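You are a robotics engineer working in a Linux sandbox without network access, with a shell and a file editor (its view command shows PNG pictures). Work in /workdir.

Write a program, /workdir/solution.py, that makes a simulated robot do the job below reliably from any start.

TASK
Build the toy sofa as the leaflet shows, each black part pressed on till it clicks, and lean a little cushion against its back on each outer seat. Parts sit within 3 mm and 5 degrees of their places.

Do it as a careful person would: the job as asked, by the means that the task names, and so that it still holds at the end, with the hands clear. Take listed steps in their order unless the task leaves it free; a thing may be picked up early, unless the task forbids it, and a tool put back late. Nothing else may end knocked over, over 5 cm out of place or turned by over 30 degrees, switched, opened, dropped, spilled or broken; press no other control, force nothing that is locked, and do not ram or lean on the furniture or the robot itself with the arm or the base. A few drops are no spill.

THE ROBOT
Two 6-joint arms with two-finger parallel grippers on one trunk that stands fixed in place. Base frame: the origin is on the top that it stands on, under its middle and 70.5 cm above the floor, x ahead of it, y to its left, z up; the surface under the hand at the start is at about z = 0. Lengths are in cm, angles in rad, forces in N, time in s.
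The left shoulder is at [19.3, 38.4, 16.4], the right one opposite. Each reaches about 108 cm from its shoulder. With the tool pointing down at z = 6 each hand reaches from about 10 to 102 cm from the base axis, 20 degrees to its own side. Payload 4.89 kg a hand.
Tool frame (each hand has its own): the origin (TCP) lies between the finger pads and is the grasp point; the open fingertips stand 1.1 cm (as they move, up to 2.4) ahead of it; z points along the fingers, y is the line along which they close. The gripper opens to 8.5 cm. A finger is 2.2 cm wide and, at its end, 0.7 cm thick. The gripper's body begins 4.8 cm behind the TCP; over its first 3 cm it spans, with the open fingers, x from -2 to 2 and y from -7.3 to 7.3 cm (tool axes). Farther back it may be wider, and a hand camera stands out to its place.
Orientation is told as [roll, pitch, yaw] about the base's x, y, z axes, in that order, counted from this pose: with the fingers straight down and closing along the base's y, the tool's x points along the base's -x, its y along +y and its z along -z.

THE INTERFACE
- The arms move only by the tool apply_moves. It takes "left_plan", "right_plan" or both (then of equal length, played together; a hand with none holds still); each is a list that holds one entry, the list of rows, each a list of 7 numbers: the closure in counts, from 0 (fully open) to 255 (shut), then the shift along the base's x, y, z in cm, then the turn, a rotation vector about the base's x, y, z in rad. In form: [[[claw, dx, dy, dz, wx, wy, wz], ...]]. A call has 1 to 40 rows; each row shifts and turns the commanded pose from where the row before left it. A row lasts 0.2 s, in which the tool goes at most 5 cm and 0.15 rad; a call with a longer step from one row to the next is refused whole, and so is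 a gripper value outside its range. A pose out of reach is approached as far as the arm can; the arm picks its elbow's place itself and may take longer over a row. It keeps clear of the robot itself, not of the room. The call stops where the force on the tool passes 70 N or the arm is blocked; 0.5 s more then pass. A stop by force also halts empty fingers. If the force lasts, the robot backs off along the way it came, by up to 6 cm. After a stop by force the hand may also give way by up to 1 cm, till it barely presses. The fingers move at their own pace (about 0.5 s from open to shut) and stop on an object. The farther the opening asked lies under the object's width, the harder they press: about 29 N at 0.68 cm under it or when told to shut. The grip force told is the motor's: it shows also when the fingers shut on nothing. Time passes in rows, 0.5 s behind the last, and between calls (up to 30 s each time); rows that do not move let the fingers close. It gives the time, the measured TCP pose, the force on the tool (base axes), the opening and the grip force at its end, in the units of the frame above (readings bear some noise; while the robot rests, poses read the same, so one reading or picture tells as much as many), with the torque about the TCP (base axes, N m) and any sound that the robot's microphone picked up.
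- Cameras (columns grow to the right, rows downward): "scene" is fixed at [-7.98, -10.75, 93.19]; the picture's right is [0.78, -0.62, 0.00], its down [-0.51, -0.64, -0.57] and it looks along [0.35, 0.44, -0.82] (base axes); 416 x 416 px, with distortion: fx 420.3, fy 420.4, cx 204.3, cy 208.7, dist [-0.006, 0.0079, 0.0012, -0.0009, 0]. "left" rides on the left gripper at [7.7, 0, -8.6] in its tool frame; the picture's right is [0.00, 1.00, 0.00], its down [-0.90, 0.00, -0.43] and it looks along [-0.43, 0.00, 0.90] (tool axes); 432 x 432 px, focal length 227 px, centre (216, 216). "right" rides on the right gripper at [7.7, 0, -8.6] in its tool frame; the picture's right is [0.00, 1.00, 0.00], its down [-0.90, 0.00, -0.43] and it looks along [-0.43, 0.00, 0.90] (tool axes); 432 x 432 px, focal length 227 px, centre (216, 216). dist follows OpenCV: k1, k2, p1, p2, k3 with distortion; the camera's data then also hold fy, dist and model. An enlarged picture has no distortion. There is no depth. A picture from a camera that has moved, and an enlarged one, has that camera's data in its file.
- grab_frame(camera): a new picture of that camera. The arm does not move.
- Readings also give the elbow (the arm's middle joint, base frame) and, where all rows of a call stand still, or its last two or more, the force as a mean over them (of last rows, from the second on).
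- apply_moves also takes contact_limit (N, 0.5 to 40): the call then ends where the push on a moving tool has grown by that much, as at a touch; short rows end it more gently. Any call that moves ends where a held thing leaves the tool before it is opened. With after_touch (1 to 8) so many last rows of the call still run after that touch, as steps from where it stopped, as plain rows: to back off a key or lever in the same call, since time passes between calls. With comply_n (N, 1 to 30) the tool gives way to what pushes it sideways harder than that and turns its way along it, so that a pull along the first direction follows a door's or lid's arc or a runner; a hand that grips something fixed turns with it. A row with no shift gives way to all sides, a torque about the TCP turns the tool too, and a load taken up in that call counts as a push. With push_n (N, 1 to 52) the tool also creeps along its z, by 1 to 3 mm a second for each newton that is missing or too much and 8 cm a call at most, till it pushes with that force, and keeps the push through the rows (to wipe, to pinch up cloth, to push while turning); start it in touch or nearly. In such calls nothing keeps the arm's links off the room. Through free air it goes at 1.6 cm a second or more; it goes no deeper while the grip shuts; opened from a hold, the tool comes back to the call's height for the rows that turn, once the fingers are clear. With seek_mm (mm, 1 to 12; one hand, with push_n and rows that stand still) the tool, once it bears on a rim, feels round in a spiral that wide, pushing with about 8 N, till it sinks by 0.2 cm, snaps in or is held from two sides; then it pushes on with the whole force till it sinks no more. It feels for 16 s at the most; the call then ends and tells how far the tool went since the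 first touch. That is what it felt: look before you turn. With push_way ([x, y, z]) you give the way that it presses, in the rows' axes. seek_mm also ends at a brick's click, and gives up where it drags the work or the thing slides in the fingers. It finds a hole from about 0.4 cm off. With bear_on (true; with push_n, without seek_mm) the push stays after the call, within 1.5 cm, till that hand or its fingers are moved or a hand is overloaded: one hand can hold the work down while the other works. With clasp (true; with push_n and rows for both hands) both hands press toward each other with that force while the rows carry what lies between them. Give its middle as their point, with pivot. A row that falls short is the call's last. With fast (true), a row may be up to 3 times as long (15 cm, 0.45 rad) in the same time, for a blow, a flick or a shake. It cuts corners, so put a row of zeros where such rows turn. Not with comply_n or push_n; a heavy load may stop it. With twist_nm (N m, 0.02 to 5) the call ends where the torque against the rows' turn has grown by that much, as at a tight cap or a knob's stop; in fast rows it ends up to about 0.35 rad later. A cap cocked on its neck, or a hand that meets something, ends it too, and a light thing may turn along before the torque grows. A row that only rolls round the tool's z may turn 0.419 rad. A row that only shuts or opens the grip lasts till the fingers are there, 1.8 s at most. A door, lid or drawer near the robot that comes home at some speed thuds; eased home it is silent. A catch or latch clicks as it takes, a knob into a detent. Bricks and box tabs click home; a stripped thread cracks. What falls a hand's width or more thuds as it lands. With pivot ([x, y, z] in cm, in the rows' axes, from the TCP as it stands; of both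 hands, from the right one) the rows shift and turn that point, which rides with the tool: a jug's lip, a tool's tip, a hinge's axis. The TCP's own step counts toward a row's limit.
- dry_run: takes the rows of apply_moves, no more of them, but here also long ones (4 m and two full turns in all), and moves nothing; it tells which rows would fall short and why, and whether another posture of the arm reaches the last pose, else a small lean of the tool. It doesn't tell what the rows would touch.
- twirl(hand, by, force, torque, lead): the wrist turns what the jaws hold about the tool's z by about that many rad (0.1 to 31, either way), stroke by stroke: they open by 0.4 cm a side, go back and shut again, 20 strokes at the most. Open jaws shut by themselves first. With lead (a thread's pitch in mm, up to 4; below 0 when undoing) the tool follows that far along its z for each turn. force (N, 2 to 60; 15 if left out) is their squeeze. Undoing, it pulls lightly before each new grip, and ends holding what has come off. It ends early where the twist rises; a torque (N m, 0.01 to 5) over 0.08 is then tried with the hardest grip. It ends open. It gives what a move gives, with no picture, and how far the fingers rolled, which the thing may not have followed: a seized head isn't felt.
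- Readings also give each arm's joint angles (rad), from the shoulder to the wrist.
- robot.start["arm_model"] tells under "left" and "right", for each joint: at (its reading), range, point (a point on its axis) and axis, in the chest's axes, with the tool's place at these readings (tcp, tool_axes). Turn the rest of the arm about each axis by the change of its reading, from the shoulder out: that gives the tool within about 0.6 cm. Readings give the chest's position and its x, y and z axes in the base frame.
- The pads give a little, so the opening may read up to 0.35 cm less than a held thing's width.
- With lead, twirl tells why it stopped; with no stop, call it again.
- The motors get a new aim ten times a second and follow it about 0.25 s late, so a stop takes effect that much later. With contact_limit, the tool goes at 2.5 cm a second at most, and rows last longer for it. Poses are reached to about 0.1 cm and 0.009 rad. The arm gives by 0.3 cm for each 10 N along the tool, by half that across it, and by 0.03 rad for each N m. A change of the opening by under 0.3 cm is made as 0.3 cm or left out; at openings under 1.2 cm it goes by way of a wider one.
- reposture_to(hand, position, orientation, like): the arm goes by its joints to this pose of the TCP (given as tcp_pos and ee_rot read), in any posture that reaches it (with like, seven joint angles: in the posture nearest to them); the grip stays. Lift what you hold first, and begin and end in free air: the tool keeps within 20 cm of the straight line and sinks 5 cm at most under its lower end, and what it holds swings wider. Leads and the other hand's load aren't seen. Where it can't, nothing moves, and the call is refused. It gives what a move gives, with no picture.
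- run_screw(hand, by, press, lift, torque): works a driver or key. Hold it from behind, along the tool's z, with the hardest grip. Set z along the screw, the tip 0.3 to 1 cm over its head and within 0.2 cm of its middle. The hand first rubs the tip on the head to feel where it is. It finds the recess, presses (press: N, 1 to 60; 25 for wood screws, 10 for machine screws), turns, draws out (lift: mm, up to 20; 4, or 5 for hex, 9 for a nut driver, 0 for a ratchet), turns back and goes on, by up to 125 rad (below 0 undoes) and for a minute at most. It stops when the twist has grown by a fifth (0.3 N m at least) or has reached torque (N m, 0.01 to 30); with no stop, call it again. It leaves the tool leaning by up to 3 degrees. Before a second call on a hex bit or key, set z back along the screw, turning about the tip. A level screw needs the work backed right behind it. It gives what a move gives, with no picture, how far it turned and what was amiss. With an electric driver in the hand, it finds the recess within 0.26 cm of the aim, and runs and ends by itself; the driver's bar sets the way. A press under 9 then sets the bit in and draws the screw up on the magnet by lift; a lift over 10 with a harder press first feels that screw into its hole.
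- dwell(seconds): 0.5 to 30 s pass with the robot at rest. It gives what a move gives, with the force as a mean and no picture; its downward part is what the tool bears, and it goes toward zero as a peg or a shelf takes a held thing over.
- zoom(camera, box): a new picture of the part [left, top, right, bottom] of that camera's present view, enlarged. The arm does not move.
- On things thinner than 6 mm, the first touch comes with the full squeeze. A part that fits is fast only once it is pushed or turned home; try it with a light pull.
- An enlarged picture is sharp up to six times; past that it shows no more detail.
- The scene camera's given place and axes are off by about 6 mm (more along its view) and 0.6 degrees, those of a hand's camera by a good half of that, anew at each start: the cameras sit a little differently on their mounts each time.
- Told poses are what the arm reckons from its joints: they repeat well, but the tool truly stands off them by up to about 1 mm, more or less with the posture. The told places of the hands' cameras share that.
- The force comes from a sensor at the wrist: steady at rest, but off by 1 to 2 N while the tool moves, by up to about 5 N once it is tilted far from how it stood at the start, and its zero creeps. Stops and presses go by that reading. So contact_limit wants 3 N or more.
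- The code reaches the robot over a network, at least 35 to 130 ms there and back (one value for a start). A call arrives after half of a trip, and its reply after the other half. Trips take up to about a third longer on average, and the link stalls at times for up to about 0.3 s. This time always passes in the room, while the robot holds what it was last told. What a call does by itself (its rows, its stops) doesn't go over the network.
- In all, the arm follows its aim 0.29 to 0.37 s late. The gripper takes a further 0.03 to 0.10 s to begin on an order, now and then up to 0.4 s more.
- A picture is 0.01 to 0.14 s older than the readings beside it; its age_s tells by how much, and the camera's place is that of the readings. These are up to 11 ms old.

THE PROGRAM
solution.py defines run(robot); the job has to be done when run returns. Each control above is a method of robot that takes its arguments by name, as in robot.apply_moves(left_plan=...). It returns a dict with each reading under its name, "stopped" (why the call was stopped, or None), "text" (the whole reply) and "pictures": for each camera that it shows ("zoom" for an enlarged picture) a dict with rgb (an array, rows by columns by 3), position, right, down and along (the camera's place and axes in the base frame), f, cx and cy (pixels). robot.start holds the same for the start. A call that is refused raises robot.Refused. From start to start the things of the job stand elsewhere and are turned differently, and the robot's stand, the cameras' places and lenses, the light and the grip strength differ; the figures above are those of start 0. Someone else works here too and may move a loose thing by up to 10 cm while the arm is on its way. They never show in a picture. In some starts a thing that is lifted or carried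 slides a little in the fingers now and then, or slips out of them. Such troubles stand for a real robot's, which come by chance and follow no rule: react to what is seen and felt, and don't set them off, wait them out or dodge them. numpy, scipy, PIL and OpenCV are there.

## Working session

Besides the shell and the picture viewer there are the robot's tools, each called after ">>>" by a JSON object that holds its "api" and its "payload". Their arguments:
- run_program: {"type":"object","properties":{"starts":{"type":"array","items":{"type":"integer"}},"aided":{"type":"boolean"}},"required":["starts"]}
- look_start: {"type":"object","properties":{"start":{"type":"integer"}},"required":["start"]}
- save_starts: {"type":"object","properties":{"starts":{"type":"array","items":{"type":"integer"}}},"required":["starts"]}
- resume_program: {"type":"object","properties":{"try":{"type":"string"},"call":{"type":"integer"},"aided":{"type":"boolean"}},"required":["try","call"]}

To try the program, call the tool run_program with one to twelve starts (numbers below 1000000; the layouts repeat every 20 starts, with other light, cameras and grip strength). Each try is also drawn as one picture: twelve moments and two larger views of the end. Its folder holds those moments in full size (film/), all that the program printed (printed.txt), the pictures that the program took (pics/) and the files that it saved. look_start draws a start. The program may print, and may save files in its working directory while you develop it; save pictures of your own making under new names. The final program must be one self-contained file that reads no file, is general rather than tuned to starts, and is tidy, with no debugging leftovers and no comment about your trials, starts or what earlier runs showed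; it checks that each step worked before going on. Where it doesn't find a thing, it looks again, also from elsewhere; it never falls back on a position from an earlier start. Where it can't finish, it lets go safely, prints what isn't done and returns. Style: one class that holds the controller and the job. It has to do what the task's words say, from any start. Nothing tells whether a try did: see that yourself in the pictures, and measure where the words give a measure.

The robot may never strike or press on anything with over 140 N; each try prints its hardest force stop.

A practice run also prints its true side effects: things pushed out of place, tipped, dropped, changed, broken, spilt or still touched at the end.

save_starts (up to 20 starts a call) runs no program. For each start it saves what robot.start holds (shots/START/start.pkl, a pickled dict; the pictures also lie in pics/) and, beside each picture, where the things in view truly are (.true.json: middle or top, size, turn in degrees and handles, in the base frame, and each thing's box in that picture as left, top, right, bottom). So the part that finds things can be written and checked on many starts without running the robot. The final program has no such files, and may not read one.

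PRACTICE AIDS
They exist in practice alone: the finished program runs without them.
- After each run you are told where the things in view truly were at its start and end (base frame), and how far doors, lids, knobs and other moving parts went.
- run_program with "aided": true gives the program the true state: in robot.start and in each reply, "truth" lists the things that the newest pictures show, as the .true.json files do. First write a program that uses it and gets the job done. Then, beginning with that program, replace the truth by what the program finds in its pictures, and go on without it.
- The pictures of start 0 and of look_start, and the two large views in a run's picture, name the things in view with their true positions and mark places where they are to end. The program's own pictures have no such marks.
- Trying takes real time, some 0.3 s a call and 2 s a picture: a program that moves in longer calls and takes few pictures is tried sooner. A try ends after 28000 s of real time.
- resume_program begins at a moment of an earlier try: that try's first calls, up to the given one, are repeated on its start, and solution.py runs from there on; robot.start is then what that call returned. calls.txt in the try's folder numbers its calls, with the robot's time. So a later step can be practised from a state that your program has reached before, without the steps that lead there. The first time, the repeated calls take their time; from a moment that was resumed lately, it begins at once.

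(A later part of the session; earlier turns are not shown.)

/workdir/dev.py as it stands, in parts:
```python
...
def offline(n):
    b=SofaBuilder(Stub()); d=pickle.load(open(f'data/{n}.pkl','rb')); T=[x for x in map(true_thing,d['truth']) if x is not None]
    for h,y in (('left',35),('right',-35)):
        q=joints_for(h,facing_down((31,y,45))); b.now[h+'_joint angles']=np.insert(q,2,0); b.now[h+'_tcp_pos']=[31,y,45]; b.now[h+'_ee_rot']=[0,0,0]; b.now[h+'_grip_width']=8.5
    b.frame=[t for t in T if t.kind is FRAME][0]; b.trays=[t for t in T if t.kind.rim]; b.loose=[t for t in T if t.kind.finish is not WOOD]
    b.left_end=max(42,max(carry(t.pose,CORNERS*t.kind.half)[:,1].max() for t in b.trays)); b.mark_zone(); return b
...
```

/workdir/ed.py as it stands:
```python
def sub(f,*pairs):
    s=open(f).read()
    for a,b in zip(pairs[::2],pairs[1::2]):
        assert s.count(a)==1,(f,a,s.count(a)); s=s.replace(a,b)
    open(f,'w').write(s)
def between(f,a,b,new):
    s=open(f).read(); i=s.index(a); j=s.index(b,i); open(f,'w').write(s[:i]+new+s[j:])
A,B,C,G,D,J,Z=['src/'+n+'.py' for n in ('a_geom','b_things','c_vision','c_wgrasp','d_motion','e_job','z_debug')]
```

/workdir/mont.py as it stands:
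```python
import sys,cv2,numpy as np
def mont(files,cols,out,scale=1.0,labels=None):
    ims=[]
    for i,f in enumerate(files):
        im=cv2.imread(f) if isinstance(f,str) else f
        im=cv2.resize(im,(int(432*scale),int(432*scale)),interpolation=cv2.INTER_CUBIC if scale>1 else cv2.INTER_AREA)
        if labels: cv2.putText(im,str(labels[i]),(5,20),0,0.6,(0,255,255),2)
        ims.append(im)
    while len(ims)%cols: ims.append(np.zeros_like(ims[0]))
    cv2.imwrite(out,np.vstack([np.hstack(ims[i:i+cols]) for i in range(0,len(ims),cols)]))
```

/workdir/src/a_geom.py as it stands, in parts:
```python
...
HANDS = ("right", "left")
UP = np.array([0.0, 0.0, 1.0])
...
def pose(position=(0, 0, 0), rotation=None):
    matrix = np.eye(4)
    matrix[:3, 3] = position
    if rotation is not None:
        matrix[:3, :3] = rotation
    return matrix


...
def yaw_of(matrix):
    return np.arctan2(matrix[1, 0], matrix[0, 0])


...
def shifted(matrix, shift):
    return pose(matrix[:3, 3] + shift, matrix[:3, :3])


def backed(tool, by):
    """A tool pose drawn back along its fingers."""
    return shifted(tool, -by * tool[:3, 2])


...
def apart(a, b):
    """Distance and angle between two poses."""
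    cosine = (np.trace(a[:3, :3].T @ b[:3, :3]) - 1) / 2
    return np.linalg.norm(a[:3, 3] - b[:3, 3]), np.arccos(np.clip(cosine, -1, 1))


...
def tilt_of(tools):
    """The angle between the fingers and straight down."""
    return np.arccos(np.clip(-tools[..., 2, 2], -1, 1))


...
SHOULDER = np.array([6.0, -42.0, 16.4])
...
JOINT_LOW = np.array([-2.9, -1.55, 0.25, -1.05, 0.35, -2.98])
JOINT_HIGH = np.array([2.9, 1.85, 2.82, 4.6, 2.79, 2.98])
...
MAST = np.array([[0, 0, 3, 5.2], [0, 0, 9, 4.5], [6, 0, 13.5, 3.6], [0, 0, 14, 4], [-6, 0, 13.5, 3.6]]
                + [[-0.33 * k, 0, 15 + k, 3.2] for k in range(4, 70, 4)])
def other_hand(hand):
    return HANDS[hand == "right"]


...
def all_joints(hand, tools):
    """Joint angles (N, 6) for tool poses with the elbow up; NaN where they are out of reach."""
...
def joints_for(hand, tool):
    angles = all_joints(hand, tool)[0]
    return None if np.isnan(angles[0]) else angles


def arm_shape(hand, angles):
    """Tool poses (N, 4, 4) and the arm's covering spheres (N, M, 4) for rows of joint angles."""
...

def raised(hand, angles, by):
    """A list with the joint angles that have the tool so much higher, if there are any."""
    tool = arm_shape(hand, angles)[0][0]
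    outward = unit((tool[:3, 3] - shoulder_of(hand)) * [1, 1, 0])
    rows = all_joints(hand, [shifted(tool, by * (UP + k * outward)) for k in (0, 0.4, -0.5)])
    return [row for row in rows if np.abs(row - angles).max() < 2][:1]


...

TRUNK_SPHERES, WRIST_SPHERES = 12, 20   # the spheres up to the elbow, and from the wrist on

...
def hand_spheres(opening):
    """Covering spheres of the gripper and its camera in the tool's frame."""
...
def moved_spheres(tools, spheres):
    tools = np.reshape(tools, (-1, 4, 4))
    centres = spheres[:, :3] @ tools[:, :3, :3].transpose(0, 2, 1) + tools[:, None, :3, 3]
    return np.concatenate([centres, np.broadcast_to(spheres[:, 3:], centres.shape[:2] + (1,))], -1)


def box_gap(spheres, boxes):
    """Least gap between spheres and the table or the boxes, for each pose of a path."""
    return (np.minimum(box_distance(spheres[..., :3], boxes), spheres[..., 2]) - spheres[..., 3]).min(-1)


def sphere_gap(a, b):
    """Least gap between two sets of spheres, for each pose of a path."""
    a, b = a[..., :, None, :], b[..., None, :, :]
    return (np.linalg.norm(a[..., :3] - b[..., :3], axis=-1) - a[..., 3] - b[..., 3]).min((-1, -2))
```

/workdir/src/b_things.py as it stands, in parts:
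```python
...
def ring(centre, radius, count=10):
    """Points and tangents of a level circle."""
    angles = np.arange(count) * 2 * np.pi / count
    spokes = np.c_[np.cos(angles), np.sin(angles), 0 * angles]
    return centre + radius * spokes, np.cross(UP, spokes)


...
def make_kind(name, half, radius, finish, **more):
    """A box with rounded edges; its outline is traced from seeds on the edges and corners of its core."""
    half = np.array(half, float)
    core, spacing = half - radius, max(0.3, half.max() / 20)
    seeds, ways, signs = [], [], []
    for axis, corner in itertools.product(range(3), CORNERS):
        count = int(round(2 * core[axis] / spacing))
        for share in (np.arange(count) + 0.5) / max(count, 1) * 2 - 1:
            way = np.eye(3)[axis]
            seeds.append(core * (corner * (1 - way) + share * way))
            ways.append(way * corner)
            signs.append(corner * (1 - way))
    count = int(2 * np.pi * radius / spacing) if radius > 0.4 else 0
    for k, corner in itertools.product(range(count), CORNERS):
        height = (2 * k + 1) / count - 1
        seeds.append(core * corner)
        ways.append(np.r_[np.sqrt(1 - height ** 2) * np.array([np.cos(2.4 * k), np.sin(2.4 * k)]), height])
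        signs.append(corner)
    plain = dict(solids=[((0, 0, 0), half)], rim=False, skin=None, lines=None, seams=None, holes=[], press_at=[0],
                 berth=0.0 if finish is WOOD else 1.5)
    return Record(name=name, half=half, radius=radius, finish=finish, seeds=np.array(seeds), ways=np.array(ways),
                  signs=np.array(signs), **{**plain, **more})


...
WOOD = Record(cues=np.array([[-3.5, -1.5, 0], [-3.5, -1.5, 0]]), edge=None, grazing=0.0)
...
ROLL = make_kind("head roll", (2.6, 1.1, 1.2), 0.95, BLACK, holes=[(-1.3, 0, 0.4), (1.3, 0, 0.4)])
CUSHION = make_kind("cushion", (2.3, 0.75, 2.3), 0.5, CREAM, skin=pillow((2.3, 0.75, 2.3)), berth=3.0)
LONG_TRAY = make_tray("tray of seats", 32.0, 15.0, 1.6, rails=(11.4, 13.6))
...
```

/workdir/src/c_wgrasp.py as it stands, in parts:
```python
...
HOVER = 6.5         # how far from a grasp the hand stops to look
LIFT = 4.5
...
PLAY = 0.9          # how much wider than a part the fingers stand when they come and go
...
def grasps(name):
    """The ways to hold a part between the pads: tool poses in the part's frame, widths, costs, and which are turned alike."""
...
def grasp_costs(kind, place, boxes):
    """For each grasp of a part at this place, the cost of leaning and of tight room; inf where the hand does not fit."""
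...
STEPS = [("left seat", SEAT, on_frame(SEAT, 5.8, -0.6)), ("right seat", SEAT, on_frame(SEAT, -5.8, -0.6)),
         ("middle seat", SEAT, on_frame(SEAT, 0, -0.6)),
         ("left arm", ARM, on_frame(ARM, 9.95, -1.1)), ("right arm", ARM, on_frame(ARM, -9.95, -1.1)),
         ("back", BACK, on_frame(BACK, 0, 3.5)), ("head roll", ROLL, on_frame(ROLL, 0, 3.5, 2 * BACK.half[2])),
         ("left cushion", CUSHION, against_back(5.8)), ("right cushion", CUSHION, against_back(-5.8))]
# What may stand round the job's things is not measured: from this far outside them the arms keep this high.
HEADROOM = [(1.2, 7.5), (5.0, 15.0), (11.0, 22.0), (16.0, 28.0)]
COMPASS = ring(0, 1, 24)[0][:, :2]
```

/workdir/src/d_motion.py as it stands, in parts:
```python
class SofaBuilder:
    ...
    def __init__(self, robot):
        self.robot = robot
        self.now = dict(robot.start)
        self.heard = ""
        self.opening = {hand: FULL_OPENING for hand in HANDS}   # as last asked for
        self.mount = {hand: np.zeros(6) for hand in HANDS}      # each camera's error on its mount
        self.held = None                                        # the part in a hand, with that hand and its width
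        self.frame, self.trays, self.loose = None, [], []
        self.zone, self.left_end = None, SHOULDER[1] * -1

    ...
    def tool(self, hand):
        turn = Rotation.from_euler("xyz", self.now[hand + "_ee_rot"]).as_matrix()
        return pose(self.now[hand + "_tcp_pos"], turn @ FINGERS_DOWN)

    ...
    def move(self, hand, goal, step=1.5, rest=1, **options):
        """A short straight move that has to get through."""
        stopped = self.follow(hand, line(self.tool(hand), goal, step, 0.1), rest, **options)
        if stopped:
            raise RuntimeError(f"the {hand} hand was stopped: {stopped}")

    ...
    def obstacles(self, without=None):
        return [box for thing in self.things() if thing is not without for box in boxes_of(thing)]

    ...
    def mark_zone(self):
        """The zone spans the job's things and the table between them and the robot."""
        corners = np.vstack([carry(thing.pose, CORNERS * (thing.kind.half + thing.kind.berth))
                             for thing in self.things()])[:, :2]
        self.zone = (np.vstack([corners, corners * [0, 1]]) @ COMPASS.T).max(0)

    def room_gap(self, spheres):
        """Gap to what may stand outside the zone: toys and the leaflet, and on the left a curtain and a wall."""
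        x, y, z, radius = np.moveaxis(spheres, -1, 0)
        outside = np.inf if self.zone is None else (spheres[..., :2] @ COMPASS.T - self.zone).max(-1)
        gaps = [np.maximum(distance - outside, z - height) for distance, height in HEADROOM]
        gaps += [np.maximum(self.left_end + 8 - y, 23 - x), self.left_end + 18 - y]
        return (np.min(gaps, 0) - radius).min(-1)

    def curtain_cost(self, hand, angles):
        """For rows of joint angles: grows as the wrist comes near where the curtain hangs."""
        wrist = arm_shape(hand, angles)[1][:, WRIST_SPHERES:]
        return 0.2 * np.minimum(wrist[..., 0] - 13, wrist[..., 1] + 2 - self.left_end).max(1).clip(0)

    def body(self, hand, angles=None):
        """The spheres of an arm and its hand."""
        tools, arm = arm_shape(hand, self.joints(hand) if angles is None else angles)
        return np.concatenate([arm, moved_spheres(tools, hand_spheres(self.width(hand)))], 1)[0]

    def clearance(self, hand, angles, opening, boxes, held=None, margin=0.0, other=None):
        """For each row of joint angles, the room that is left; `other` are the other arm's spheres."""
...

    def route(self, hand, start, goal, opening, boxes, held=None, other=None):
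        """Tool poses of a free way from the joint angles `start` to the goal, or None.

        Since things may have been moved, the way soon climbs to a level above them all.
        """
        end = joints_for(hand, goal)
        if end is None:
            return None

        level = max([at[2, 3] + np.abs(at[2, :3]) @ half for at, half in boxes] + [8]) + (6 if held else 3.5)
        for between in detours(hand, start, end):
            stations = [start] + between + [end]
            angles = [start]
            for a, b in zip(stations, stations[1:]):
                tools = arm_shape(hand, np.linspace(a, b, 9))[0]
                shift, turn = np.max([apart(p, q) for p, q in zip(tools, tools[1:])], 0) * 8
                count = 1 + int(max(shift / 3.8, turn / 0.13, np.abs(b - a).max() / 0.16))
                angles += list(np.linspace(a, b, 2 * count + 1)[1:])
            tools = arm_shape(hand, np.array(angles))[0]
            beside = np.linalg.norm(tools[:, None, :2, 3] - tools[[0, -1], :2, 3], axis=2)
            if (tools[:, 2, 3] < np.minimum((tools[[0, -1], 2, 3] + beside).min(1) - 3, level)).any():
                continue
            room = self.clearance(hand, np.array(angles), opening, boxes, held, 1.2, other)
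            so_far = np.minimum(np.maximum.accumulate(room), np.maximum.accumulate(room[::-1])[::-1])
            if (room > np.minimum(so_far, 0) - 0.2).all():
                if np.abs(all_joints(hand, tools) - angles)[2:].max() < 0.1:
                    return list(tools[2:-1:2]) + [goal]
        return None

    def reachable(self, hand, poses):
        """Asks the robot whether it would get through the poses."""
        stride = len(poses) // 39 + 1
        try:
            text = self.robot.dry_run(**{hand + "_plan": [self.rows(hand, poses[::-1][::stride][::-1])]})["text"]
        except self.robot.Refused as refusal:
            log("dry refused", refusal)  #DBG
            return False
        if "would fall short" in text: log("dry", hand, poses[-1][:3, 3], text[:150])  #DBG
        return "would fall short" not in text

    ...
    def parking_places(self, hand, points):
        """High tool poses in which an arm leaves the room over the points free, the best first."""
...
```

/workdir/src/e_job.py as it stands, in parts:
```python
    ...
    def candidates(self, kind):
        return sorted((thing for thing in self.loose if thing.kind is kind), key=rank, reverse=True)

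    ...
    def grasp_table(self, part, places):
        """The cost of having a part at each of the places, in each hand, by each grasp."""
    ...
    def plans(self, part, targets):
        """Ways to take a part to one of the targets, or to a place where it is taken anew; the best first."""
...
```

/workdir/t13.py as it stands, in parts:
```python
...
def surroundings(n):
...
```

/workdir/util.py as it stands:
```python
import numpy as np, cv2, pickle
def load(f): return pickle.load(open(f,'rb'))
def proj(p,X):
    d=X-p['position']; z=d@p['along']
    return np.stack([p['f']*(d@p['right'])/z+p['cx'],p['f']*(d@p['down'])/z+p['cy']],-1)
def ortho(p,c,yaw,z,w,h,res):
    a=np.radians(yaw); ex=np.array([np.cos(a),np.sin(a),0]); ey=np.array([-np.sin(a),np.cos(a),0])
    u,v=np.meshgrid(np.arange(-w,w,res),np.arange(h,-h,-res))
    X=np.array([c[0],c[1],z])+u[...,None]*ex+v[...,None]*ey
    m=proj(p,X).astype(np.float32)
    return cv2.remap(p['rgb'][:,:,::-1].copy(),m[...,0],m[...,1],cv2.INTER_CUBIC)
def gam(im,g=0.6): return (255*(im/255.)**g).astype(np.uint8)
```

```bash
cd /workdir && cat > t14.py <<'E'
exec(open('dev.py').read())
import collections
def terms(self,hand,angles,opening,boxes,other):
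    tools, arm = arm_shape(hand, angles); gripper = moved_spheres(tools, hand_spheres(opening))
    trunk, front = arm[:, 3:TRUNK_SPHERES], np.concatenate([arm[:, TRUNK_SPHERES:], gripper], 1); every = np.concatenate([trunk, front], 1)
    return dict(trunkbox=box_gap(trunk[:, :3], boxes),box=box_gap(front, boxes), room=self.room_gap(front),mast=sphere_gap(every, MAST) - 0.5,other=sphere_gap(every, other) - 1.8,
      selfa=sphere_gap(np.concatenate([arm[:, -2:], gripper], 1), arm[:, :WRIST_SPHERES]) - 1.3,selfb=sphere_gap(arm[:, WRIST_SPHERES + 1:], arm[:, :TRUNK_SPHERES]))
def diag(b,part,P):
    known=grasps(part.kind.name); T=b.grasp_table(part,[P])[0]; boxes=b.obstacles(part)
    print(' place',P[:3,3],'top',P[:3,2],'feasible w/o arm',np.isfinite(grasp_costs(part.kind,P,boxes)).sum(),np.isfinite(T).sum(1))
    for side in (0,1):
      pk=b.parking_places(HANDS[1-side],[part.pose[:3,3],P[:3,3]]); other=b.body(HANDS[1-side],joints_for(HANDS[1-side],pk[0]))
      for f in np.unique(known.families[np.isfinite(T[side])]):
        g=np.argmin(np.where(known.families==f,T[side],np.inf)); tool=P@known.tools[g]
        tools=[tool, backed(tool, 1.5), backed(tool, 3.5), backed(tool, HOVER), shifted(tool, LIFT * UP)]
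        A=all_joints(HANDS[side],tools); r=terms(b,HANDS[side],A,known.widths[g]+PLAY,boxes,other)
        print('  ',HANDS[side],f,known.widths[g],'tilt',round(np.degrees(tilt_of(tool))),'z',tool[:3,2],'cost %.1f'%T[side,g],'nan',np.isnan(A[:,0]).nonzero()[0],{k:(round(np.nanmin(v),2),int(np.nanargmin(v))) for k,v in r.items() if np.nanmin(v)<0})
if __name__=='__main__':
  n,step=int(sys.argv[1]),int(sys.argv[2]); b=offline(n)
  for name,kind,seats in STEPS[:step]:
    part=b.candidates(kind)[0]; b.loose=[t for t in b.loose if t is not part]; b.frame.riders.append((part,seats[0]))
  name,kind,seats=STEPS[step]; part=b.candidates(kind)[0]
  print(n,name,'frame',b.frame.pose[:2,3],np.degrees(yaw_of(b.frame.pose)),[(t.kind.name,t.pose[:3,3]) for t in b.loose],[(t.pose[:2,3],round(np.degrees(yaw_of(t.pose)))) for t in b.trays])
  diag(b,part,part.pose)
  if sys.argv[3:]: diag(b,part,b.frame.pose@seats[int(sys.argv[3])])
E
python3 t14.py 2 3; python3 t14.py 8 4;  python3 t14.py 17 8 0 | grep -v " 1.5 tilt"
```

```text
2 left arm frame [29.5  2.4] 168.0 [('cushion', array([ 42.5, -18.5,   2.8])), ('cushion', array([ 42.5, -25.9,   2.8])), ('arm', array([20.7, 40.5,  1.6])), ('arm', array([20. , 20.9,  1.6])), ('back', array([28.4, 29.1,  3.8])), ('head roll', array([22.9, 28.2,  1.7]))] [(array([23.5, 29.8]), -98), (array([ 30. , -22.2]), 0)]
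 place [20.7 40.5  1.6] top [-0.37 -0.93  0.  ] feasible w/o arm 196 [115  41]
   right 72 6.6 tilt 0 z [-0. -0. -1.] cost 0.8 nan [] {'other': (-0.86, 0)}
   right 73 6.6 tilt 15 z [ 0.1   0.24 -0.97] cost 0.9 nan [] {'other': (-1.26, 0)}
   right 74 6.6 tilt 30 z [ 0.19  0.46 -0.87] cost 1.7 nan [] {'other': (-1.86, 0)}
   right 75 6.6 tilt 45 z [ 0.26  0.66 -0.71] cost 2.0 nan [] {'other': (-1.94, 0)}
   right 95 6.6 tilt 15 z [-0.1  -0.24 -0.97] cost 2.4 nan [2 3 4] {'other': (-0.47, 0)}
   right 112 4.6 tilt 30 z [-0.46  0.19 -0.87] cost 1.9 nan [] {'room': (-0.2, 1)}
   right 113 4.6 tilt 15 z [-0.24  0.1  -0.97] cost 1.0 nan [] {'room': (-0.09, 0)}
   right 114 4.6 tilt 0 z [-0.  0. -1.] cost 1.0 nan [] {'room': (-0.28, 0)}
   right 115 4.6 tilt 15 z [ 0.24 -0.1  -0.97] cost 1.7 nan [] {'room': (-0.46, 0), 'mast': (-0.59, 3), 'other': (-3.64, 3)}
   right 136 4.6 tilt 30 z [-0.46  0.19 -0.87] cost 1.9 nan [] {'room': (-0.02, 0)}
   right 137 4.6 tilt 15 z [-0.24  0.1  -0.97] cost 1.0 nan [] {'room': (-0.09, 0), 'other': (-0.26, 0)}
   right 138 4.6 tilt 0 z [-0.  0. -1.] cost 1.0 nan [] {'room': (-0.28, 0), 'other': (-3.48, 2)}
   right 139 4.6 tilt 15 z [ 0.24 -0.1  -0.97] cost 1.7 nan [] {'room': (-0.46, 0), 'mast': (-0.59, 3), 'other': (-6.54, 3)}
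   left 92 6.6 tilt 60 z [-0.32 -0.8  -0.5 ] cost 5.6 nan [] {'room': (-13.29, 3)}
   left 93 6.6 tilt 45 z [-0.26 -0.66 -0.71] cost 5.1 nan [] {'room': (-11.11, 3), 'selfa': (-3.74, 0)}
   left 94 6.6 tilt 30 z [-0.19 -0.46 -0.87] cost 3.9 nan [] {'room': (-7.9, 3), 'selfa': (-7.35, 0)}
   left 112 4.6 tilt 30 z [-0.46  0.19 -0.87] cost 3.0 nan [] {'room': (-0.2, 1)}
   left 113 4.6 tilt 15 z [-0.24  0.1  -0.97] cost 1.3 nan [] {'room': (-0.09, 0)}
   left 136 4.6 tilt 30 z [-0.46  0.19 -0.87] cost 2.9 nan [] {'room': (-0.02, 0)}
   left 137 4.6 tilt 15 z [-0.24  0.1  -0.97] cost 1.3 nan [] {'room': (-0.09, 0), 'selfa': (-0.55, 0)}
8 right arm frame [27.4  0.4] -162.0 [('cushion', array([ 42.5, -18.5,   2.8])), ('cushion', array([ 42.5, -25.9,   2.8])), ('arm', array([-1.8, 12.4,  1.1])), ('back', array([30.5, 29.5,  3.8])), ('head roll', array([21.5, 29.1,  1.7]))] [(array([25.5, 29.3]), -87), (array([ 30. , -22.2]), 0)]
 place [-1.8 12.4  1.1] top [ 0.95 -0.33  0.  ] feasible w/o arm 960 [912 773]
   right 48 6.6 tilt 0 z [ 0. -0. -1.] cost 0.2 nan [] {'room': (-0.21, 0), 'mast': (-6.65, 1)}
   right 49 6.6 tilt 15 z [-0.24  0.08 -0.97] cost 0.5 nan [] {'mast': (-3.05, 0)}
   right 50 6.6 tilt 30 z [-0.47  0.16 -0.87] cost 0.8 nan [] {'mast': (-1.09, 2)}
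   right 51 6.6 tilt 45 z [-0.67  0.23 -0.71] cost 1.3 nan [] {'mast': (-2.04, 3)}
   right 52 6.6 tilt 60 z [-0.82  0.28 -0.5 ] cost 2.1 nan [] {'mast': (-1.65, 1)}
   right 69 6.6 tilt 45 z [ 0.67 -0.23 -0.71] cost 1.2 nan [] {'room': (-9.64, 3), 'mast': (-5.62, 3)}
   right 70 6.6 tilt 30 z [ 0.47 -0.16 -0.87] cost 0.8 nan [] {'room': (-6.21, 2), 'mast': (-2.37, 3)}
   right 71 6.6 tilt 15 z [ 0.24 -0.08 -0.97] cost 0.5 nan [] {'room': (-3.53, 2), 'mast': (-4.13, 4)}
   right 72 6.6 tilt 0 z [ 0. -0. -1.] cost 0.2 nan [] {'mast': (-6.65, 1)}
   right 73 6.6 tilt 15 z [-0.24  0.08 -0.97] cost 0.4 nan [] {'mast': (-3.05, 0)}
   right 74 6.6 tilt 30 z [-0.47  0.16 -0.87] cost 0.7 nan [] {'mast': (-1.09, 2)}
   right 75 6.6 tilt 45 z [-0.67  0.23 -0.71] cost 1.3 nan [] {'mast': (-2.04, 3)}
   right 92 6.6 tilt 60 z [ 0.82 -0.28 -0.5 ] cost 1.8 nan [] {'room': (-10.86, 3), 'mast': (-6.82, 2)}
   right 93 6.6 tilt 45 z [ 0.67 -0.23 -0.71] cost 1.1 nan [] {'room': (-6.65, 3), 'mast': (-5.62, 3)}
   right 94 6.6 tilt 30 z [ 0.47 -0.16 -0.87] cost 0.7 nan [] {'room': (-3.4, 2), 'mast': (-2.37, 3)}
   right 95 6.6 tilt 15 z [ 0.24 -0.08 -0.97] cost 0.4 nan [] {'room': (-0.26, 3), 'mast': (-4.13, 4)}
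   right 112 4.6 tilt 30 z [-0.16 -0.47 -0.87] cost 1.1 nan [1 2 3] {'other': (-4.77, 0)}
   right 113 4.6 tilt 15 z [-0.08 -0.24 -0.97] cost 0.4 nan [] {'other': (-5.99, 3)}
   right 114 4.6 tilt 0 z [-0. -0. -1.] cost 0.2 nan [] {'room': (-0.14, 0), 'mast': (-6.79, 0), 'other': (-2.53, 4)}
   right 115 4.6 tilt 15 z [ 0.08  0.24 -0.97] cost 0.5 nan [] {'room': (-0.64, 0), 'mast': (-7.62, 3)}
   right 116 4.6 tilt 30 z [ 0.16  0.47 -0.87] cost 0.8 nan [] {'room': (-1.09, 0), 'mast': (-6.3, 4)}
   right 117 4.6 tilt 45 z [ 0.23  0.67 -0.71] cost 1.3 nan [] {'room': (-3.6, 2), 'mast': (-7.73, 1)}
   right 118 4.6 tilt 60 z [ 0.28  0.82 -0.5 ] cost 1.8 nan [] {'room': (-7.37, 0), 'mast': (-7.33, 4)}
   right 134 4.6 tilt 60 z [-0.28 -0.82 -0.5 ] cost 1.5 nan [] {'mast': (-3.3, 3), 'other': (-10.06, 3)}
   right 135 4.6 tilt 45 z [-0.23 -0.67 -0.71] cost 1.1 nan [] {'other': (-8.77, 0)}
   right 136 4.6 tilt 30 z [-0.16 -0.47 -0.87] cost 0.7 nan [] {'other': (-6.28, 3)}
   right 137 4.6 tilt 15 z [-0.08 -0.24 -0.97] cost 0.4 nan [] {'other': (-2.64, 3)}
   right 138 4.6 tilt 0 z [-0. -0. -1.] cost 0.2 nan [] {'room': (-0.14, 0), 'mast': (-6.79, 0)}
   right 139 4.6 tilt 15 z [ 0.08  0.24 -0.97] cost 0.4 nan [] {'room': (-0.64, 0), 'mast': (-7.62, 3)}
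   right 140 4.6 tilt 30 z [ 0.16  0.47 -0.87] cost 0.8 nan [] {'room': (-1.09, 0), 'mast': (-6.3, 4)}
   right 141 4.6 tilt 45 z [ 0.23  0.67 -0.71] cost 1.3 nan [] {'room': (-3.6, 2), 'mast': (-7.73, 1)}
   left 48 6.6 tilt 0 z [ 0. -0. -1.] cost 0.5 nan [] {'room': (-0.21, 4)}
   left 49 6.6 tilt 15 z [-0.24  0.08 -0.97] cost 0.7 nan [] {'mast': (-0.21, 3)}
   left 50 6.6 tilt 30 z [-0.47  0.16 -0.87] cost 0.9 nan [] {'mast': (-1.09, 2)}
   left 51 6.6 tilt 45 z [-0.67  0.23 -0.71] cost 1.2 nan [] {'mast': (-2.04, 3)}
   left 52 6.6 tilt 60 z [-0.82  0.28 -0.5 ] cost 1.6 nan [] {'mast': (-1.65, 1)}
   left 69 6.6 tilt 45 z [ 0.67 -0.23 -0.71] cost 1.7 nan [] {'room': (-9.64, 3)}
   left 70 6.6 tilt 30 z [ 0.47 -0.16 -0.87] cost 1.1 nan [] {'room': (-6.21, 2)}
   left 71 6.6 tilt 15 z [ 0.24 -0.08 -0.97] cost 0.8 nan [] {'room': (-3.53, 2)}
   left 72 6.6 tilt 0 z [ 0. -0. -1.] cost 0.6 nan [] {}
   left 73 6.6 tilt 15 z [-0.24  0.08 -0.97] cost 0.8 nan [] {'mast': (-0.21, 3)}
   left 74 6.6 tilt 30 z [-0.47  0.16 -0.87] cost 1.0 nan [] {'mast': (-1.09, 2)}
   left 75 6.6 tilt 45 z [-0.67  0.23 -0.71] cost 1.2 nan [] {'mast': (-2.04, 3)}
   left 92 6.6 tilt 60 z [ 0.82 -0.28 -0.5 ] cost 2.4 nan [] {'room': (-10.97, 3)}
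   left 93 6.6 tilt 45 z [ 0.67 -0.23 -0.71] cost 1.6 nan [] {'room': (-6.65, 3)}
   left 94 6.6 tilt 30 z [ 0.47 -0.16 -0.87] cost 1.1 nan [] {'room': (-3.4, 2)}
   left 95 6.6 tilt 15 z [ 0.24 -0.08 -0.97] cost 0.8 nan [] {'room': (-0.26, 3)}
   left 113 4.6 tilt 15 z [-0.08 -0.24 -0.97] cost 1.3 nan [] {'room': (-8.23, 3)}
   left 114 4.6 tilt 0 z [-0. -0. -1.] cost 0.5 nan [] {'room': (-0.21, 3)}
   left 115 4.6 tilt 15 z [ 0.08  0.24 -0.97] cost 0.5 nan [] {'room': (-0.64, 0), 'mast': (-3.48, 3)}
   left 116 4.6 tilt 30 z [ 0.16  0.47 -0.87] cost 0.7 nan [] {'room': (-1.09, 0), 'mast': (-6.3, 4)}
   left 117 4.6 tilt 45 z [ 0.23  0.67 -0.71] cost 1.1 nan [] {'room': (-1.91, 0), 'mast': (-7.73, 1)}
   left 118 4.6 tilt 60 z [ 0.28  0.82 -0.5 ] cost 1.5 nan [] {'room': (-3.87, 3), 'mast': (-7.33, 4)}
   left 137 4.6 tilt 15 z [-0.08 -0.24 -0.97] cost 1.4 nan [] {'room': (-8.23, 3)}
   left 138 4.6 tilt 0 z [-0. -0. -1.] cost 0.6 nan [] {'room': (-0.21, 3), 'mast': (-1.8, 1)}
   left 139 4.6 tilt 15 z [ 0.08  0.24 -0.97] cost 0.6 nan [] {'room': (-0.64, 0), 'mast': (-5.4, 2)}
   left 140 4.6 tilt 30 z [ 0.16  0.47 -0.87] cost 0.8 nan [] {'room': (-1.09, 0), 'mast': (-6.3, 4)}
   left 141 4.6 tilt 45 z [ 0.23  0.67 -0.71] cost 1.2 nan [] {'room': (-1.91, 0), 'mast': (-7.73, 1)}
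17 right cushion frame [24.8 39.9] -73.0 [('cushion', array([42.5, 14.1,  2.8]))] [(array([30. , 17.8]), 0), (array([23.4, 70.5]), -87)]
 place [42.5 14.1  2.8] top [0. 0. 1.] feasible w/o arm 2956 [2878 2956]
   right 9 4.6 tilt 45 z [-0.71 -0.   -0.71] cost 1.2 nan [] {'room': (-9.7, 2)}
   right 10 4.6 tilt 30 z [-0.5  -0.   -0.87] cost 0.8 nan [] {'room': (-7.19, 1)}
   right 11 4.6 tilt 15 z [-0.26 -0.   -0.97] cost 0.5 nan [] {'room': (-4.79, 1)}
   right 12 4.6 tilt 0 z [-0. -0. -1.] cost 0.2 nan [] {'room': (-2.05, 0)}
   right 13 4.6 tilt 15 z [ 0.26  0.   -0.97] cost 0.5 nan [] {'room': (-2.2, 0)}
   right 14 4.6 tilt 30 z [ 0.5   0.   -0.87] cost 0.8 nan [] {'room': (-4.3, 0)}
   right 15 4.6 tilt 45 z [ 0.71  0.   -0.71] cost 1.3 nan [] {'room': (-5.14, 0)}
   right 16 4.6 tilt 60 z [ 0.87  0.   -0.5 ] cost 2.0 nan [] {'room': (-7.79, 0), 'mast': (-1.36, 3)}
   right 32 4.6 tilt 60 z [-0.87 -0.   -0.5 ] cost 1.9 nan [] {'room': (-12.57, 3)}
   right 33 4.6 tilt 45 z [-0.71 -0.   -0.71] cost 1.2 nan [] {'room': (-6.43, 2)}
   right 34 4.6 tilt 30 z [-0.5  -0.   -0.87] cost 0.7 nan [] {'room': (-4.13, 1)}
   right 35 4.6 tilt 15 z [-0.26 -0.   -0.97] cost 0.5 nan [] {'room': (-1.46, 1)}
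   right 36 4.6 tilt 0 z [-0. -0. -1.] cost 0.2 nan [] {'room': (-1.04, 0)}
   right 37 4.6 tilt 15 z [ 0.26  0.   -0.97] cost 0.5 nan [] {'room': (-2.2, 0)}
   right 38 4.6 tilt 30 z [ 0.5   0.   -0.87] cost 0.8 nan [] {'room': (-4.3, 0)}
   right 39 4.6 tilt 45 z [ 0.71  0.   -0.71] cost 1.3 nan [] {'room': (-5.14, 0)}
   left 9 4.6 tilt 45 z [-0.71 -0.   -0.71] cost 1.2 nan [] {'room': (-9.7, 2)}
   left 10 4.6 tilt 30 z [-0.5  -0.   -0.87] cost 0.7 nan [] {'room': (-7.19, 1)}
   left 11 4.6 tilt 15 z [-0.26 -0.   -0.97] cost 0.5 nan [] {'room': (-4.79, 1)}
   left 12 4.6 tilt 0 z [-0. -0. -1.] cost 0.2 nan [] {'room': (-2.05, 1)}
   left 13 4.6 tilt 15 z [ 0.26  0.   -0.97] cost 0.6 nan [] {}
   left 14 4.6 tilt 30 z [ 0.5   0.   -0.87] cost 1.0 nan [] {}
   left 15 4.6 tilt 45 z [ 0.71  0.   -0.71] cost 1.5 nan [] {'room': (-0.3, 0)}
   left 16 4.6 tilt 60 z [ 0.87  0.   -0.5 ] cost 2.1 nan [] {'box': (-3.65, 0), 'room': (-0.7, 0)}
   left 32 4.6 tilt 60 z [-0.87 -0.   -0.5 ] cost 1.6 nan [] {'room': (-12.57, 3)}
   left 33 4.6 tilt 45 z [-0.71 -0.   -0.71] cost 1.1 nan [] {'room': (-6.43, 2)}
   left 34 4.6 tilt 30 z [-0.5  -0.   -0.87] cost 0.7 nan [] {'room': (-4.13, 1)}
   left 35 4.6 tilt 15 z [-0.26 -0.   -0.97] cost 0.4 nan [] {'room': (-1.09, 2)}
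   left 36 4.6 tilt 0 z [-0. -0. -1.] cost 0.1 nan [] {}
   left 37 4.6 tilt 15 z [ 0.26  0.   -0.97] cost 0.6 nan [] {}
   left 38 4.6 tilt 30 z [ 0.5   0.   -0.87] cost 1.0 nan [] {}
   left 39 4.6 tilt 45 z [ 0.71  0.   -0.71] cost 1.5 nan [] {'room': (-0.3, 0)}
 place [24.4  45.84  6.61] top [-0.26 -0.08 -0.96] feasible w/o arm 14 [14  6]
   right 1 4.6 tilt 1 z [-0.02 -0.01 -1.  ] cost 2.2 nan [2 3 4] {'room': (-2.06, 1)}
   right 2 4.6 tilt 14 z [ 0.23  0.07 -0.97] cost 1.8 nan [] {}
   right 25 4.6 tilt 1 z [-0.02 -0.01 -1.  ] cost 2.2 nan [2 3 4] {'room': (-2.06, 1), 'other': (-0.4, 0)}
   right 26 4.6 tilt 14 z [ 0.23  0.07 -0.97] cost 1.8 nan [] {'other': (-3.12, 1)}
   left 1 4.6 tilt 1 z [-0.02 -0.01 -1.  ] cost 1.8 nan [] {'mast': (-2.74, 4), 'selfa': (-0.05, 0)}
   left 25 4.6 tilt 1 z [-0.02 -0.01 -1.  ] cost 1.7 nan [] {'mast': (-2.74, 4), 'selfa': (-3.0, 0)}
```

```bash
cd /workdir && cat > t15.py <<'E'
exec(open('t13.py').read().split("if __name__")[0])
R=collections.defaultdict(list)
for n in range(20):
    b=offline(n); S=surroundings(n)
    for name,P in S.items():
        top=P[P[:,2]>P[:,2].max()-1]
        R[name].append((P[:,2].max(),(P[:,:2]@COMPASS.T-b.zone).max(1).min(),(top[:,:2]@COMPASS.T-b.zone).max(1).min(),top[:,0].min()-b.zone[0],P[:,0].mean()-b.zone[0],P[:,1].mean()))
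for k,v in R.items():
    v=np.array(v); print('%-32s n=%2d top %.1f  outside>=%.1f  top outside>=%.1f top ahead>=%.1f x %.0f y %.0f..%.0f'%(k,len(v),v[:,0].max(),v[:,1].min(),v[:,2].min(),v[:,3].min(),v[:,4].mean(),v[:,5].min(),v[:,5].max()))
E
python3 t15.py
```

```text
teal fish ball                   n=20 top 9.9  outside>=1.1  top outside>=3.2 top ahead>=-7.4 x -4 y 33..78
yellow stacking ring             n=20 top 7.0  outside>=2.0  top outside>=2.0 top ahead>=-6.7 x -1 y -38..7
pink and blue spiky ball         n=20 top 11.3  outside>=8.1  top outside>=10.5 top ahead>=-2.0 x 2 y 42..87
orange stacking ring             n=20 top 5.2  outside>=1.4  top outside>=1.4 top ahead>=-7.3 x -1 y -38..7
green stacking ring              n=20 top 1.8  outside>=1.6  top outside>=1.6 top ahead>=-19.6 x -15 y -37..8
toy sofa leaflet                 n=20 top 26.5  outside>=1.5  top outside>=16.9 top ahead>=16.9 x 12 y -9..39
red stacking ring                n=20 top 3.4  outside>=0.8  top outside>=0.8 top ahead>=-7.9 x -1 y -38..8
blue stacking ring               n=20 top 1.8  outside>=7.7  top outside>=7.7 top ahead>=-27.0 x -23 y -42..3
ring stacker                     n=20 top 14.3  outside>=0.4  top outside>=4.9 top ahead>=-3.8 x -1 y -38..8
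red cube block                   n=20 top 3.2  outside>=16.1  top outside>=16.1 top ahead>=-21.1 x -18 y -49..-4
blue cylinder block              n= 5 top 3.8  outside>=21.4  top outside>=21.4 top ahead>=-23.4 x -21 y -29..-9
yellow triangle block            n= 5 top 3.8  outside>=25.5  top outside>=25.5 top ahead>=-21.5 x -18 y -34..-14
green hexagon block              n= 4 top 3.8  outside>=31.2  top outside>=31.2 top ahead>=-24.3 x -21 y -30..-20
shape sorter box                 n= 5 top 8.5  outside>=17.8  top outside>=17.8 top ahead>=-13.5 x -5 y -32..-12
clear scalloped dish             n=20 top 3.0  outside>=0.3  top outside>=0.3 top ahead>=-10.7 x 2 y 36..81
green and orange spiky ball      n=20 top 11.3  outside>=9.7  top outside>=12.1 top ahead>=2.3 x 6 y 32..77
grey plush raccoon               n=15 top 20.7  outside>=18.7  top outside>=18.7 top ahead>=11.2 x 19 y 27..67
red plush dog                    n=10 top 21.3  outside>=24.2  top outside>=24.2 top ahead>=12.3 x 20 y 45..50
small spray bottle               n= 1 top 22.4  outside>=63.3  top outside>=63.3 top ahead>=-3.6 x -0 y -54..-54
toy glockenspiel                 n= 1 top 2.6  outside>=40.6  top outside>=40.6 top ahead>=-28.8 x -23 y -37..-37
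```

```bash
cd /workdir && cp -r src src_bak1 && python3 - <<'E'
exec(open('ed.py').read())
between(A,'def raised(hand','TRUNK_SPHERES, WRIST','''def stations(hand, start, end):
    """Rows of joint angles that a way from start to end might pass, the plainest first."""
    def beside(angles, shifts):
        rows = all_joints(hand, [shifted(arm_shape(hand, angles)[0][0], shift) for shift in shifts])
        return list(rows[np.abs(rows - angles).max(1) < 2])

    rows, chance = [(start + end) / 2], np.random.default_rng(0)
    for by in (3, 7, 12, 20):
        rows += beside(start, [by * UP]) + beside(end, [by * UP])
    for by, angles in itertools.product((5, 12), (start, end)):
        rows += beside(angles, ring(by * UP, by, 6)[0])
    for share, (lift, elbow) in itertools.product((0.0, 0.5, 1.0), ((0.1, 1.5), (-0.3, 1.9))):
        pan, roll = (start + (end - start) * share)[[0, 5]]
        rows.append([pan, lift, elbow, lift + elbow, np.pi / 2, roll])
    scattered = start + chance.random((90, 1)) * (end - start) + chance.normal(0, 0.35, (90, 6))
    return np.vstack([rows, scattered.clip(JOINT_LOW + 0.1, JOINT_HIGH - 0.1)])


def swing(hand, start, end):
    """Rows of joint angles from start to end, two for each row of a move."""
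    tools = arm_shape(hand, np.linspace(start, end, 9))[0]
    shift, turn = np.max([apart(a, b) for a, b in zip(tools, tools[1:])], 0) * 8
    count = 1 + int(max(shift / 3.8, turn / 0.13, np.abs(end - start).max() / 0.16))
    return np.linspace(start, end, 2 * count + 1)


''')
between(D,'    def route(self','    def reachable','''    def route(self, hand, start, goal, opening, boxes, held=None, other=None):
        """Tool poses of a free way from the joint angles `start` to the goal, or None.

        Ways grow from both ends till they meet. Out of a tight place they only lead to more room, and since things
        may have been moved, they soon climb to a level above them all.
        """
        end = joints_for(hand, goal)
        if end is None:
            return None
        ends = arm_shape(hand, np.array([start, end]))[0][:, :3, 3]
        level = max([at[2, 3] + np.abs(at[2, :3]) @ half for at, half in boxes] + [8]) + (6 if held else 3.5)
        other = self.body(other_hand(hand)) if other is None else other

        def room_at(angles):
            tools = arm_shape(hand, angles)[0]
            climbed = (ends[:, 2] + np.linalg.norm(tools[:, None, :2, 3] - ends[:, :2], axis=2)).min(1)
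            room = np.minimum(self.clearance(hand, angles, opening, boxes, held, 1.2, other), 0)
            return np.where(tools[:, 2, 3] < np.minimum(climbed - 3, level), -np.inf, room)

        def grown(tree, station):
            way = min(tree, key=lambda way: np.abs(way[-1] - station).sum())
            angles = swing(hand, way[-1], station)
            for rows in (angles[::5], angles):
                room = room_at(rows)
                if (room < np.maximum.accumulate(room) - 0.2).any():
                    return None
            if room[-1] < room[0] or not np.abs(all_joints(hand, arm_shape(hand, angles)[0]) - angles)[2:].max() < 0.1:
                return None
            tree.append(np.vstack([way, angles[1:]]))
            return tree[-1]

        trees, rows = ([start[None]], [end[None]]), stations(hand, start, end)
        for station in rows[room_at(rows) >= room_at(np.array([start, end])).min()]:
            first, second = (grown(tree, station) for tree in trees)
            if first is not None and second is not None:
                return list(arm_shape(hand, np.vstack([first, second[-2::-1]])[2:-1:2])[0]) + [goal]
        return None

''')
between(D,'    def room_gap','    def curtain_cost','''    def room_gap(self, spheres):
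        """Gap to what may stand outside the zone: toys, the leaflet ahead, and on the left a curtain and a wall."""
        x, y, z, radius = np.moveaxis(spheres, -1, 0)
        outside = (spheres[..., :2] @ COMPASS.T - self.zone).max(-1)
        gaps = [np.maximum(distance - outside, z - height) for distance, height in HEADROOM]
        gaps += [np.maximum((z - 2 * (x - self.zone[0] - 1)) / np.sqrt(5), z - HEADROOM[-1][1]),
                 np.maximum(self.left_end + 8 - y, 23 - x), self.left_end + 18 - y]
        return (np.min(gaps, 0) - radius).min(-1)

''')
sub(D,'self.zone, self.left_end = None, SHOULDER[1] * -1','self.zone, self.left_end = np.zeros(len(COMPASS)), -SHOULDER[1]',
'thing.kind.half + thing.kind.berth','thing.kind.half + 3 * (thing.kind.finish is not WOOD)')
sub(B,''',
                 berth=0.0 if finish is WOOD else 1.5)''',')',', berth=3.0)',')')
sub(G,'[(1.2, 7.5), (5.0, 15.0), (11.0, 22.0), (16.0, 28.0)]','[(1.2, 7.5), (5.0, 15.0), (30.0, 28.0)]')
E
cat > t8.py <<'E'
exec(open('t13.py').read().split("if __name__")[0])
for n in map(int,sys.argv[1:]):
    b=offline(n); out=[]; t0=time.time(); S=surroundings(n); near=[]
    S={k:v for k,v in S.items() if 'raccoon' not in k and 'dog' not in k}
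    pts=np.vstack(list(S.values())); pts=np.c_[pts,np.zeros(len(pts))]
    for name,kind,seats in STEPS:
        part=b.candidates(kind)[0]; s=name[0]+kind.name[:2]+':'
        for leg in range(4):
            targets=[b.frame.pose@x for x in seats]; p=next(b.plans(part,targets),None)
            if p is None: s+='NONE'; seat=seats[0]; break
            s+='%s%.0f/%.0f'%(p.hand[0].upper(),np.degrees(tilt_of(part.pose@p.grasp)),np.degrees(tilt_of(p.target@p.grasp)))
            tools=np.array([backed(p.onward[0],HOVER)]+p.onward); t,arm=arm_shape(p.hand,all_joints(p.hand,tools))
            g=min(sphere_gap(np.vstack([a[3:],h]),pts) for a,h in zip(arm,moved_spheres(t,hand_spheres(p.width+PLAY))))
            s+='[%d]'%len(tools)
            if g<1.5: s+='!%.1f'%g
            k=[i for i,t in enumerate(targets) if t is p.target]
            if k: seat=seats[k[0]]; break
            part.pose=p.target
        b.loose=[t for t in b.loose if t is not part]; b.frame.riders.append((part,seat)); out.append(s); b.mark_zone()
    print(n,'%.0fs'%(time.time()-t0),*out,flush=True)
E
export OMP_NUM_THREADS=1 OPENBLAS_NUM_THREADS=1; (python3 t8.py 0 1 2 3 4 5 6 7 8 9 > v/o1.txt 2>&1 &  python3 t8.py 10 11 12 13 14 15 16 17 18 19 > v/o2.txt 2>&1; wait); cat v/o1.txt v/o2.txt
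```

```text
0 18s lse:R0/0[25] rse:R0/0[17] mse:R0/0[17] lar:L0/0[36]L30/60[36] rar:R0/0[28]R45/45[31] bba:L0/0[19] hhe:L0/0[22] lcu:R30/14[20] rcu:R15/1[20]
1 10s lse:L0/0[15] rse:L0/0[16] mse:L0/0[30] lar:R0/0[26]R30/60[32] rar:R0/0[13] bba:R0/0[18] hhe:R0/0[16] lcu:L30/14[15] rcu:L15/1[17]
2 15s lse:L0/0[18] rse:L0/0[19] mse:L0/0[16] lar:R0/0[31]R60/30[30] rar:R0/0[33]R60/30[31] bba:R0/0[21] hhe:R0/0[27] lcu:L15/1[24] rcu:L30/14[25]
3 15s lse:L0/0[24] rse:L0/0[21] mse:L0/0[16] lar:L0/0[20]L45/45[28] rar:L0/0[37]R45/45[38] bba:R0/0[17] hhe:R0/0[20] lcu:L30/14[15] rcu:L15/1[20]
4 11s lse:L0/0[22] rse:L0/0[19] mse:L0/0[19] lar:R0/0[31]R45/45[32] rar:R0/0[19] bba:R0/0[18] hhe:R0/0[18] lcu:L30/14[19] rcu:L30/14[18]
5 10s lse:L0/0[17] rse:L0/0[19] mse:R0/0[21] lar:R0/0[29]L45/45[28] rar:R45/45[25] bba:R0/0[17] hhe:R0/0[20] lcu:L30/14[16] rcu:L15/1[21]
6 10s lse:L0/0[28] rse:L0/0[16] mse:L0/0[20] lar:R0/0[27] rar:R15/15[28]R60/30[33] bba:R0/0[16] hhe:R0/0[17] lcu:R15/1[18] rcu:L30/14[20]
7 14s lse:L0/0[22] rse:R0/0[18] mse:L0/0[18] lar:L0/0[25] rar:L15/15[32]L45/45[32] bba:L0/0[19] hhe:L15/15[16] lcu:L15/1[22] rcu:R30/14[23]
8 83s lse:L0/0[19] rse:L0/0[19] mse:L0/0[20] lar:R0/0[30]R60/30[32] rar:NONE bba:R0/0[19] hhe:R0/0[18] lcu:L15/1[21] rcu:L30/14[19]
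9 8s lse:L0/0[24] rse:L0/0[20] mse:R0/0[22] lar:R15/15[26]R60/30[39] rar:R0/0[27]L45/45[28] bba:R0/0[18] hhe:R0/0[16] lcu:L30/14[35] rcu:L30/14[36]
10 13s lse:L0/0[21] rse:L0/0[17] mse:L0/0[16] lar:R0/0[24]R60/30[32] rar:R15/15[35] bba:R0/0[19] hhe:R0/0[19] lcu:L15/1[21] rcu:L15/1[21]
11 16s lse:L0/0[18] rse:L0/0[13] mse:L0/0[19] lar:R0/0[38]R45/45[29] rar:R0/0[30]R60/30[29] bba:R0/0[22] hhe:R0/0[18] lcu:R15/1[21] rcu:L30/14[22]
12 10s lse:R0/0[21] rse:R0/0[16] mse:R0/0[17] lar:L15/15[38]R60/30[30] rar:L45/45[26] bba:L0/0[20] hhe:L0/0[22] lcu:R30/14[22] rcu:R30/14[22]
13 15s lse:L0/0[22] rse:L0/0[13] mse:R0/0[16] lar:R15/15[27]R60/30[31] rar:R0/0[26]R60/30[33] bba:R0/0[19] hhe:R0/0[15] lcu:L30/14[23] rcu:L30/14[23]
14 11s lse:L0/0[25] rse:R0/0[16] mse:L0/0[17] lar:L15/15[24] rar:L15/15[17]L30/60[31] bba:L0/0[19] hhe:L0/0[26] lcu:L15/1[23] rcu:R30/14[23]
15 11s lse:L0/0[13] rse:L0/0[19] mse:L0/0[38] lar:R0/0[19] rar:L15/15[20]R60/30[31] bba:R0/0[18] hhe:R0/0[17] lcu:L30/14[22] rcu:L30/14[20]
16 12s lse:L0/0[15] rse:L0/0[13] mse:L0/0[15] lar:R30/60[29] rar:R15/15[32]R45/45[51] bba:R0/0[22] hhe:R0/0[24] lcu:L15/1[25] rcu:L30/14[26]
17 17s lse:R0/0[16] rse:R0/0[24] mse:R0/0[25] lar:L15/15[29] rar:L0/0[38]R45/45[33] bba:L0/0[16] hhe:L0/0[26] lcu:R30/14[16] rcu:R30/14[22]
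18 17s lse:L0/0[18] rse:L0/0[16] mse:L0/0[15] lar:R0/0[28]R60/30[31] rar:R45/45[30] bba:R0/0[21] hhe:R0/0[20] lcu:L15/1[22] rcu:L30/14[23]
19 16s lse:L0/0[24] rse:L0/0[12] mse:L0/0[19] lar:R0/0[29]R60/30[31] rar:L0/0[31]R60/30[34] bba:R0/0[18] hhe:R0/0[25] lcu:L30/14[26] rcu:L30/14[26]
```

```bash
cd /workdir && cat > t16.py <<'E'
exec(open('t14.py').read().split("if __name__")[0])
b=offline(8)
for name,kind,seats in STEPS[:4]:
    part=b.candidates(kind)[0]; b.loose=[t for t in b.loose if t is not part]; b.frame.riders.append((part,seats[0]))
name,kind,seats=STEPS[4]; part=b.candidates(kind)[0]; b.mark_zone()
R=b.route; cnt=[0]
def route(hand,start,goal,opening,boxes,held,other):
    t0=time.time(); w=R(hand,start,goal,opening,boxes,held,other); end=joints_for(hand,goal)
    print(hand,start,end,goal[:3,3],b.clearance(hand,np.array([start,end]),opening,boxes,held,1.2,other),w is not None,'%.1fs'%(time.time()-t0))
    cnt[0]+=1
    if cnt[0]==1:
        A=swing(hand,start,end); r=terms(b,hand,A,opening,boxes,other)
        for k in r: print(k,r[k][::3])
    if cnt[0]>12: sys.exit()
    return w
b.route=route
print(next(b.plans(part,[b.frame.pose@x for x in seats]),None))
E
python3 t16.py
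```

```text
left [ 1.38 -0.27  2.59  2.32  1.57 -2.1 ] [ 1.12  0.54  1.61  2.15  1.57 -0.97] [ 22.   -22.2    7.03] [1.73 3.3 ] False 0.5s
trunkbox [9.8 9.8 9.8 9.8 9.8 9.8 9.8 9.8 9.8]
box [4.8  6.33 7.44 8.13 8.39 6.69 6.34 5.08 4.8 ]
room [ 2.45  6.27  8.42  9.36  9.61 10.95 11.58  8.02  6.  ]
mast [ 1.73 -3.84 -3.64 -2.67 -4.09  1.11  6.43 11.61 12.04]
other [25.12 19.54 14.41 10.08  7.11  4.47  2.21  2.86  6.01]
selfa [10.12 10.15 10.17 10.18 10.2  10.22 10.23 10.25 10.26]
selfb [ 8.86 13.22 17.1  20.06 22.77 24.99 26.56 27.28 27.26]
left [ 1.38 -0.27  2.59  2.32  1.57  1.04] [1.12 0.54 1.61 2.15 1.57 2.17] [ 22.   -22.2    7.03] [0.61 3.3 ] False 0.5s
left [ 1.38 -0.27  2.59  2.32  1.57 -2.1 ] [ 0.99  0.61  1.49  2.11  1.57 -0.59] [ 32.5  -22.2    7.03] [1.73 3.3 ] False 0.6s
left [ 1.38 -0.27  2.59  2.32  1.57  1.04] [0.99 0.61 1.49 2.11 1.57 2.56] [ 32.5  -22.2    7.03] [0.61 3.2 ] False 0.6s
left [ 1.38 -0.27  2.59  2.32  1.57 -2.1 ] [ 0.99  0.61  1.49  2.11  1.57 -0.06] [ 32.5  -22.2    7.03] [1.73 3.3 ] False 0.6s
left [ 1.38 -0.27  2.59  2.32  1.57 -2.1 ] [ 0.99  0.61  1.49  2.11  1.57 -1.11] [ 32.5  -22.2    7.03] [1.73 3.3 ] False 0.6s
left [ 1.38 -0.27  2.59  2.32  1.57 -2.1 ] [ 1.12  0.54  1.61  2.15  1.57 -1.5 ] [ 22.   -22.2    7.03] [1.73 3.3 ] False 0.5s
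left [ 1.38 -0.27  2.59  2.32  1.57  1.04] [1.12 0.54 1.61 2.15 1.57 1.65] [ 22.   -22.2    7.03] [0.61 0.8 ] False 0.4s
left [ 1.38 -0.27  2.59  2.32  1.57  1.04] [1.12 0.54 1.61 2.15 1.57 1.12] [ 22.   -22.2    7.03] [0.61 0.8 ] False 0.4s
left [ 1.38 -0.27  2.59  2.32  1.57  1.04] [0.99 0.61 1.49 2.11 1.57 2.03] [ 32.5  -22.2    7.03] [0.61 3.3 ] False 0.5s
left [ 1.38 -0.27  2.59  2.32  1.57 -2.1 ] [ 1.12  0.54  1.61  2.15  1.57 -0.45] [ 22.   -22.2    7.03] [1.73 3.3 ] False 0.5s
left [ 1.38 -0.27  2.59  2.32  1.57 -2.1 ] [ 1.12  0.54  1.61  2.15  1.57 -2.02] [ 22.   -22.2    7.03] [1.73 3.25] False 0.5s
left [ 1.59 -0.22  2.6   2.47  1.82 -1.89] [ 1.2   0.64  1.42  1.89  1.77 -0.88] [ 21.83 -22.49   7.34] [1.75 3.3 ] False 0.5s
```

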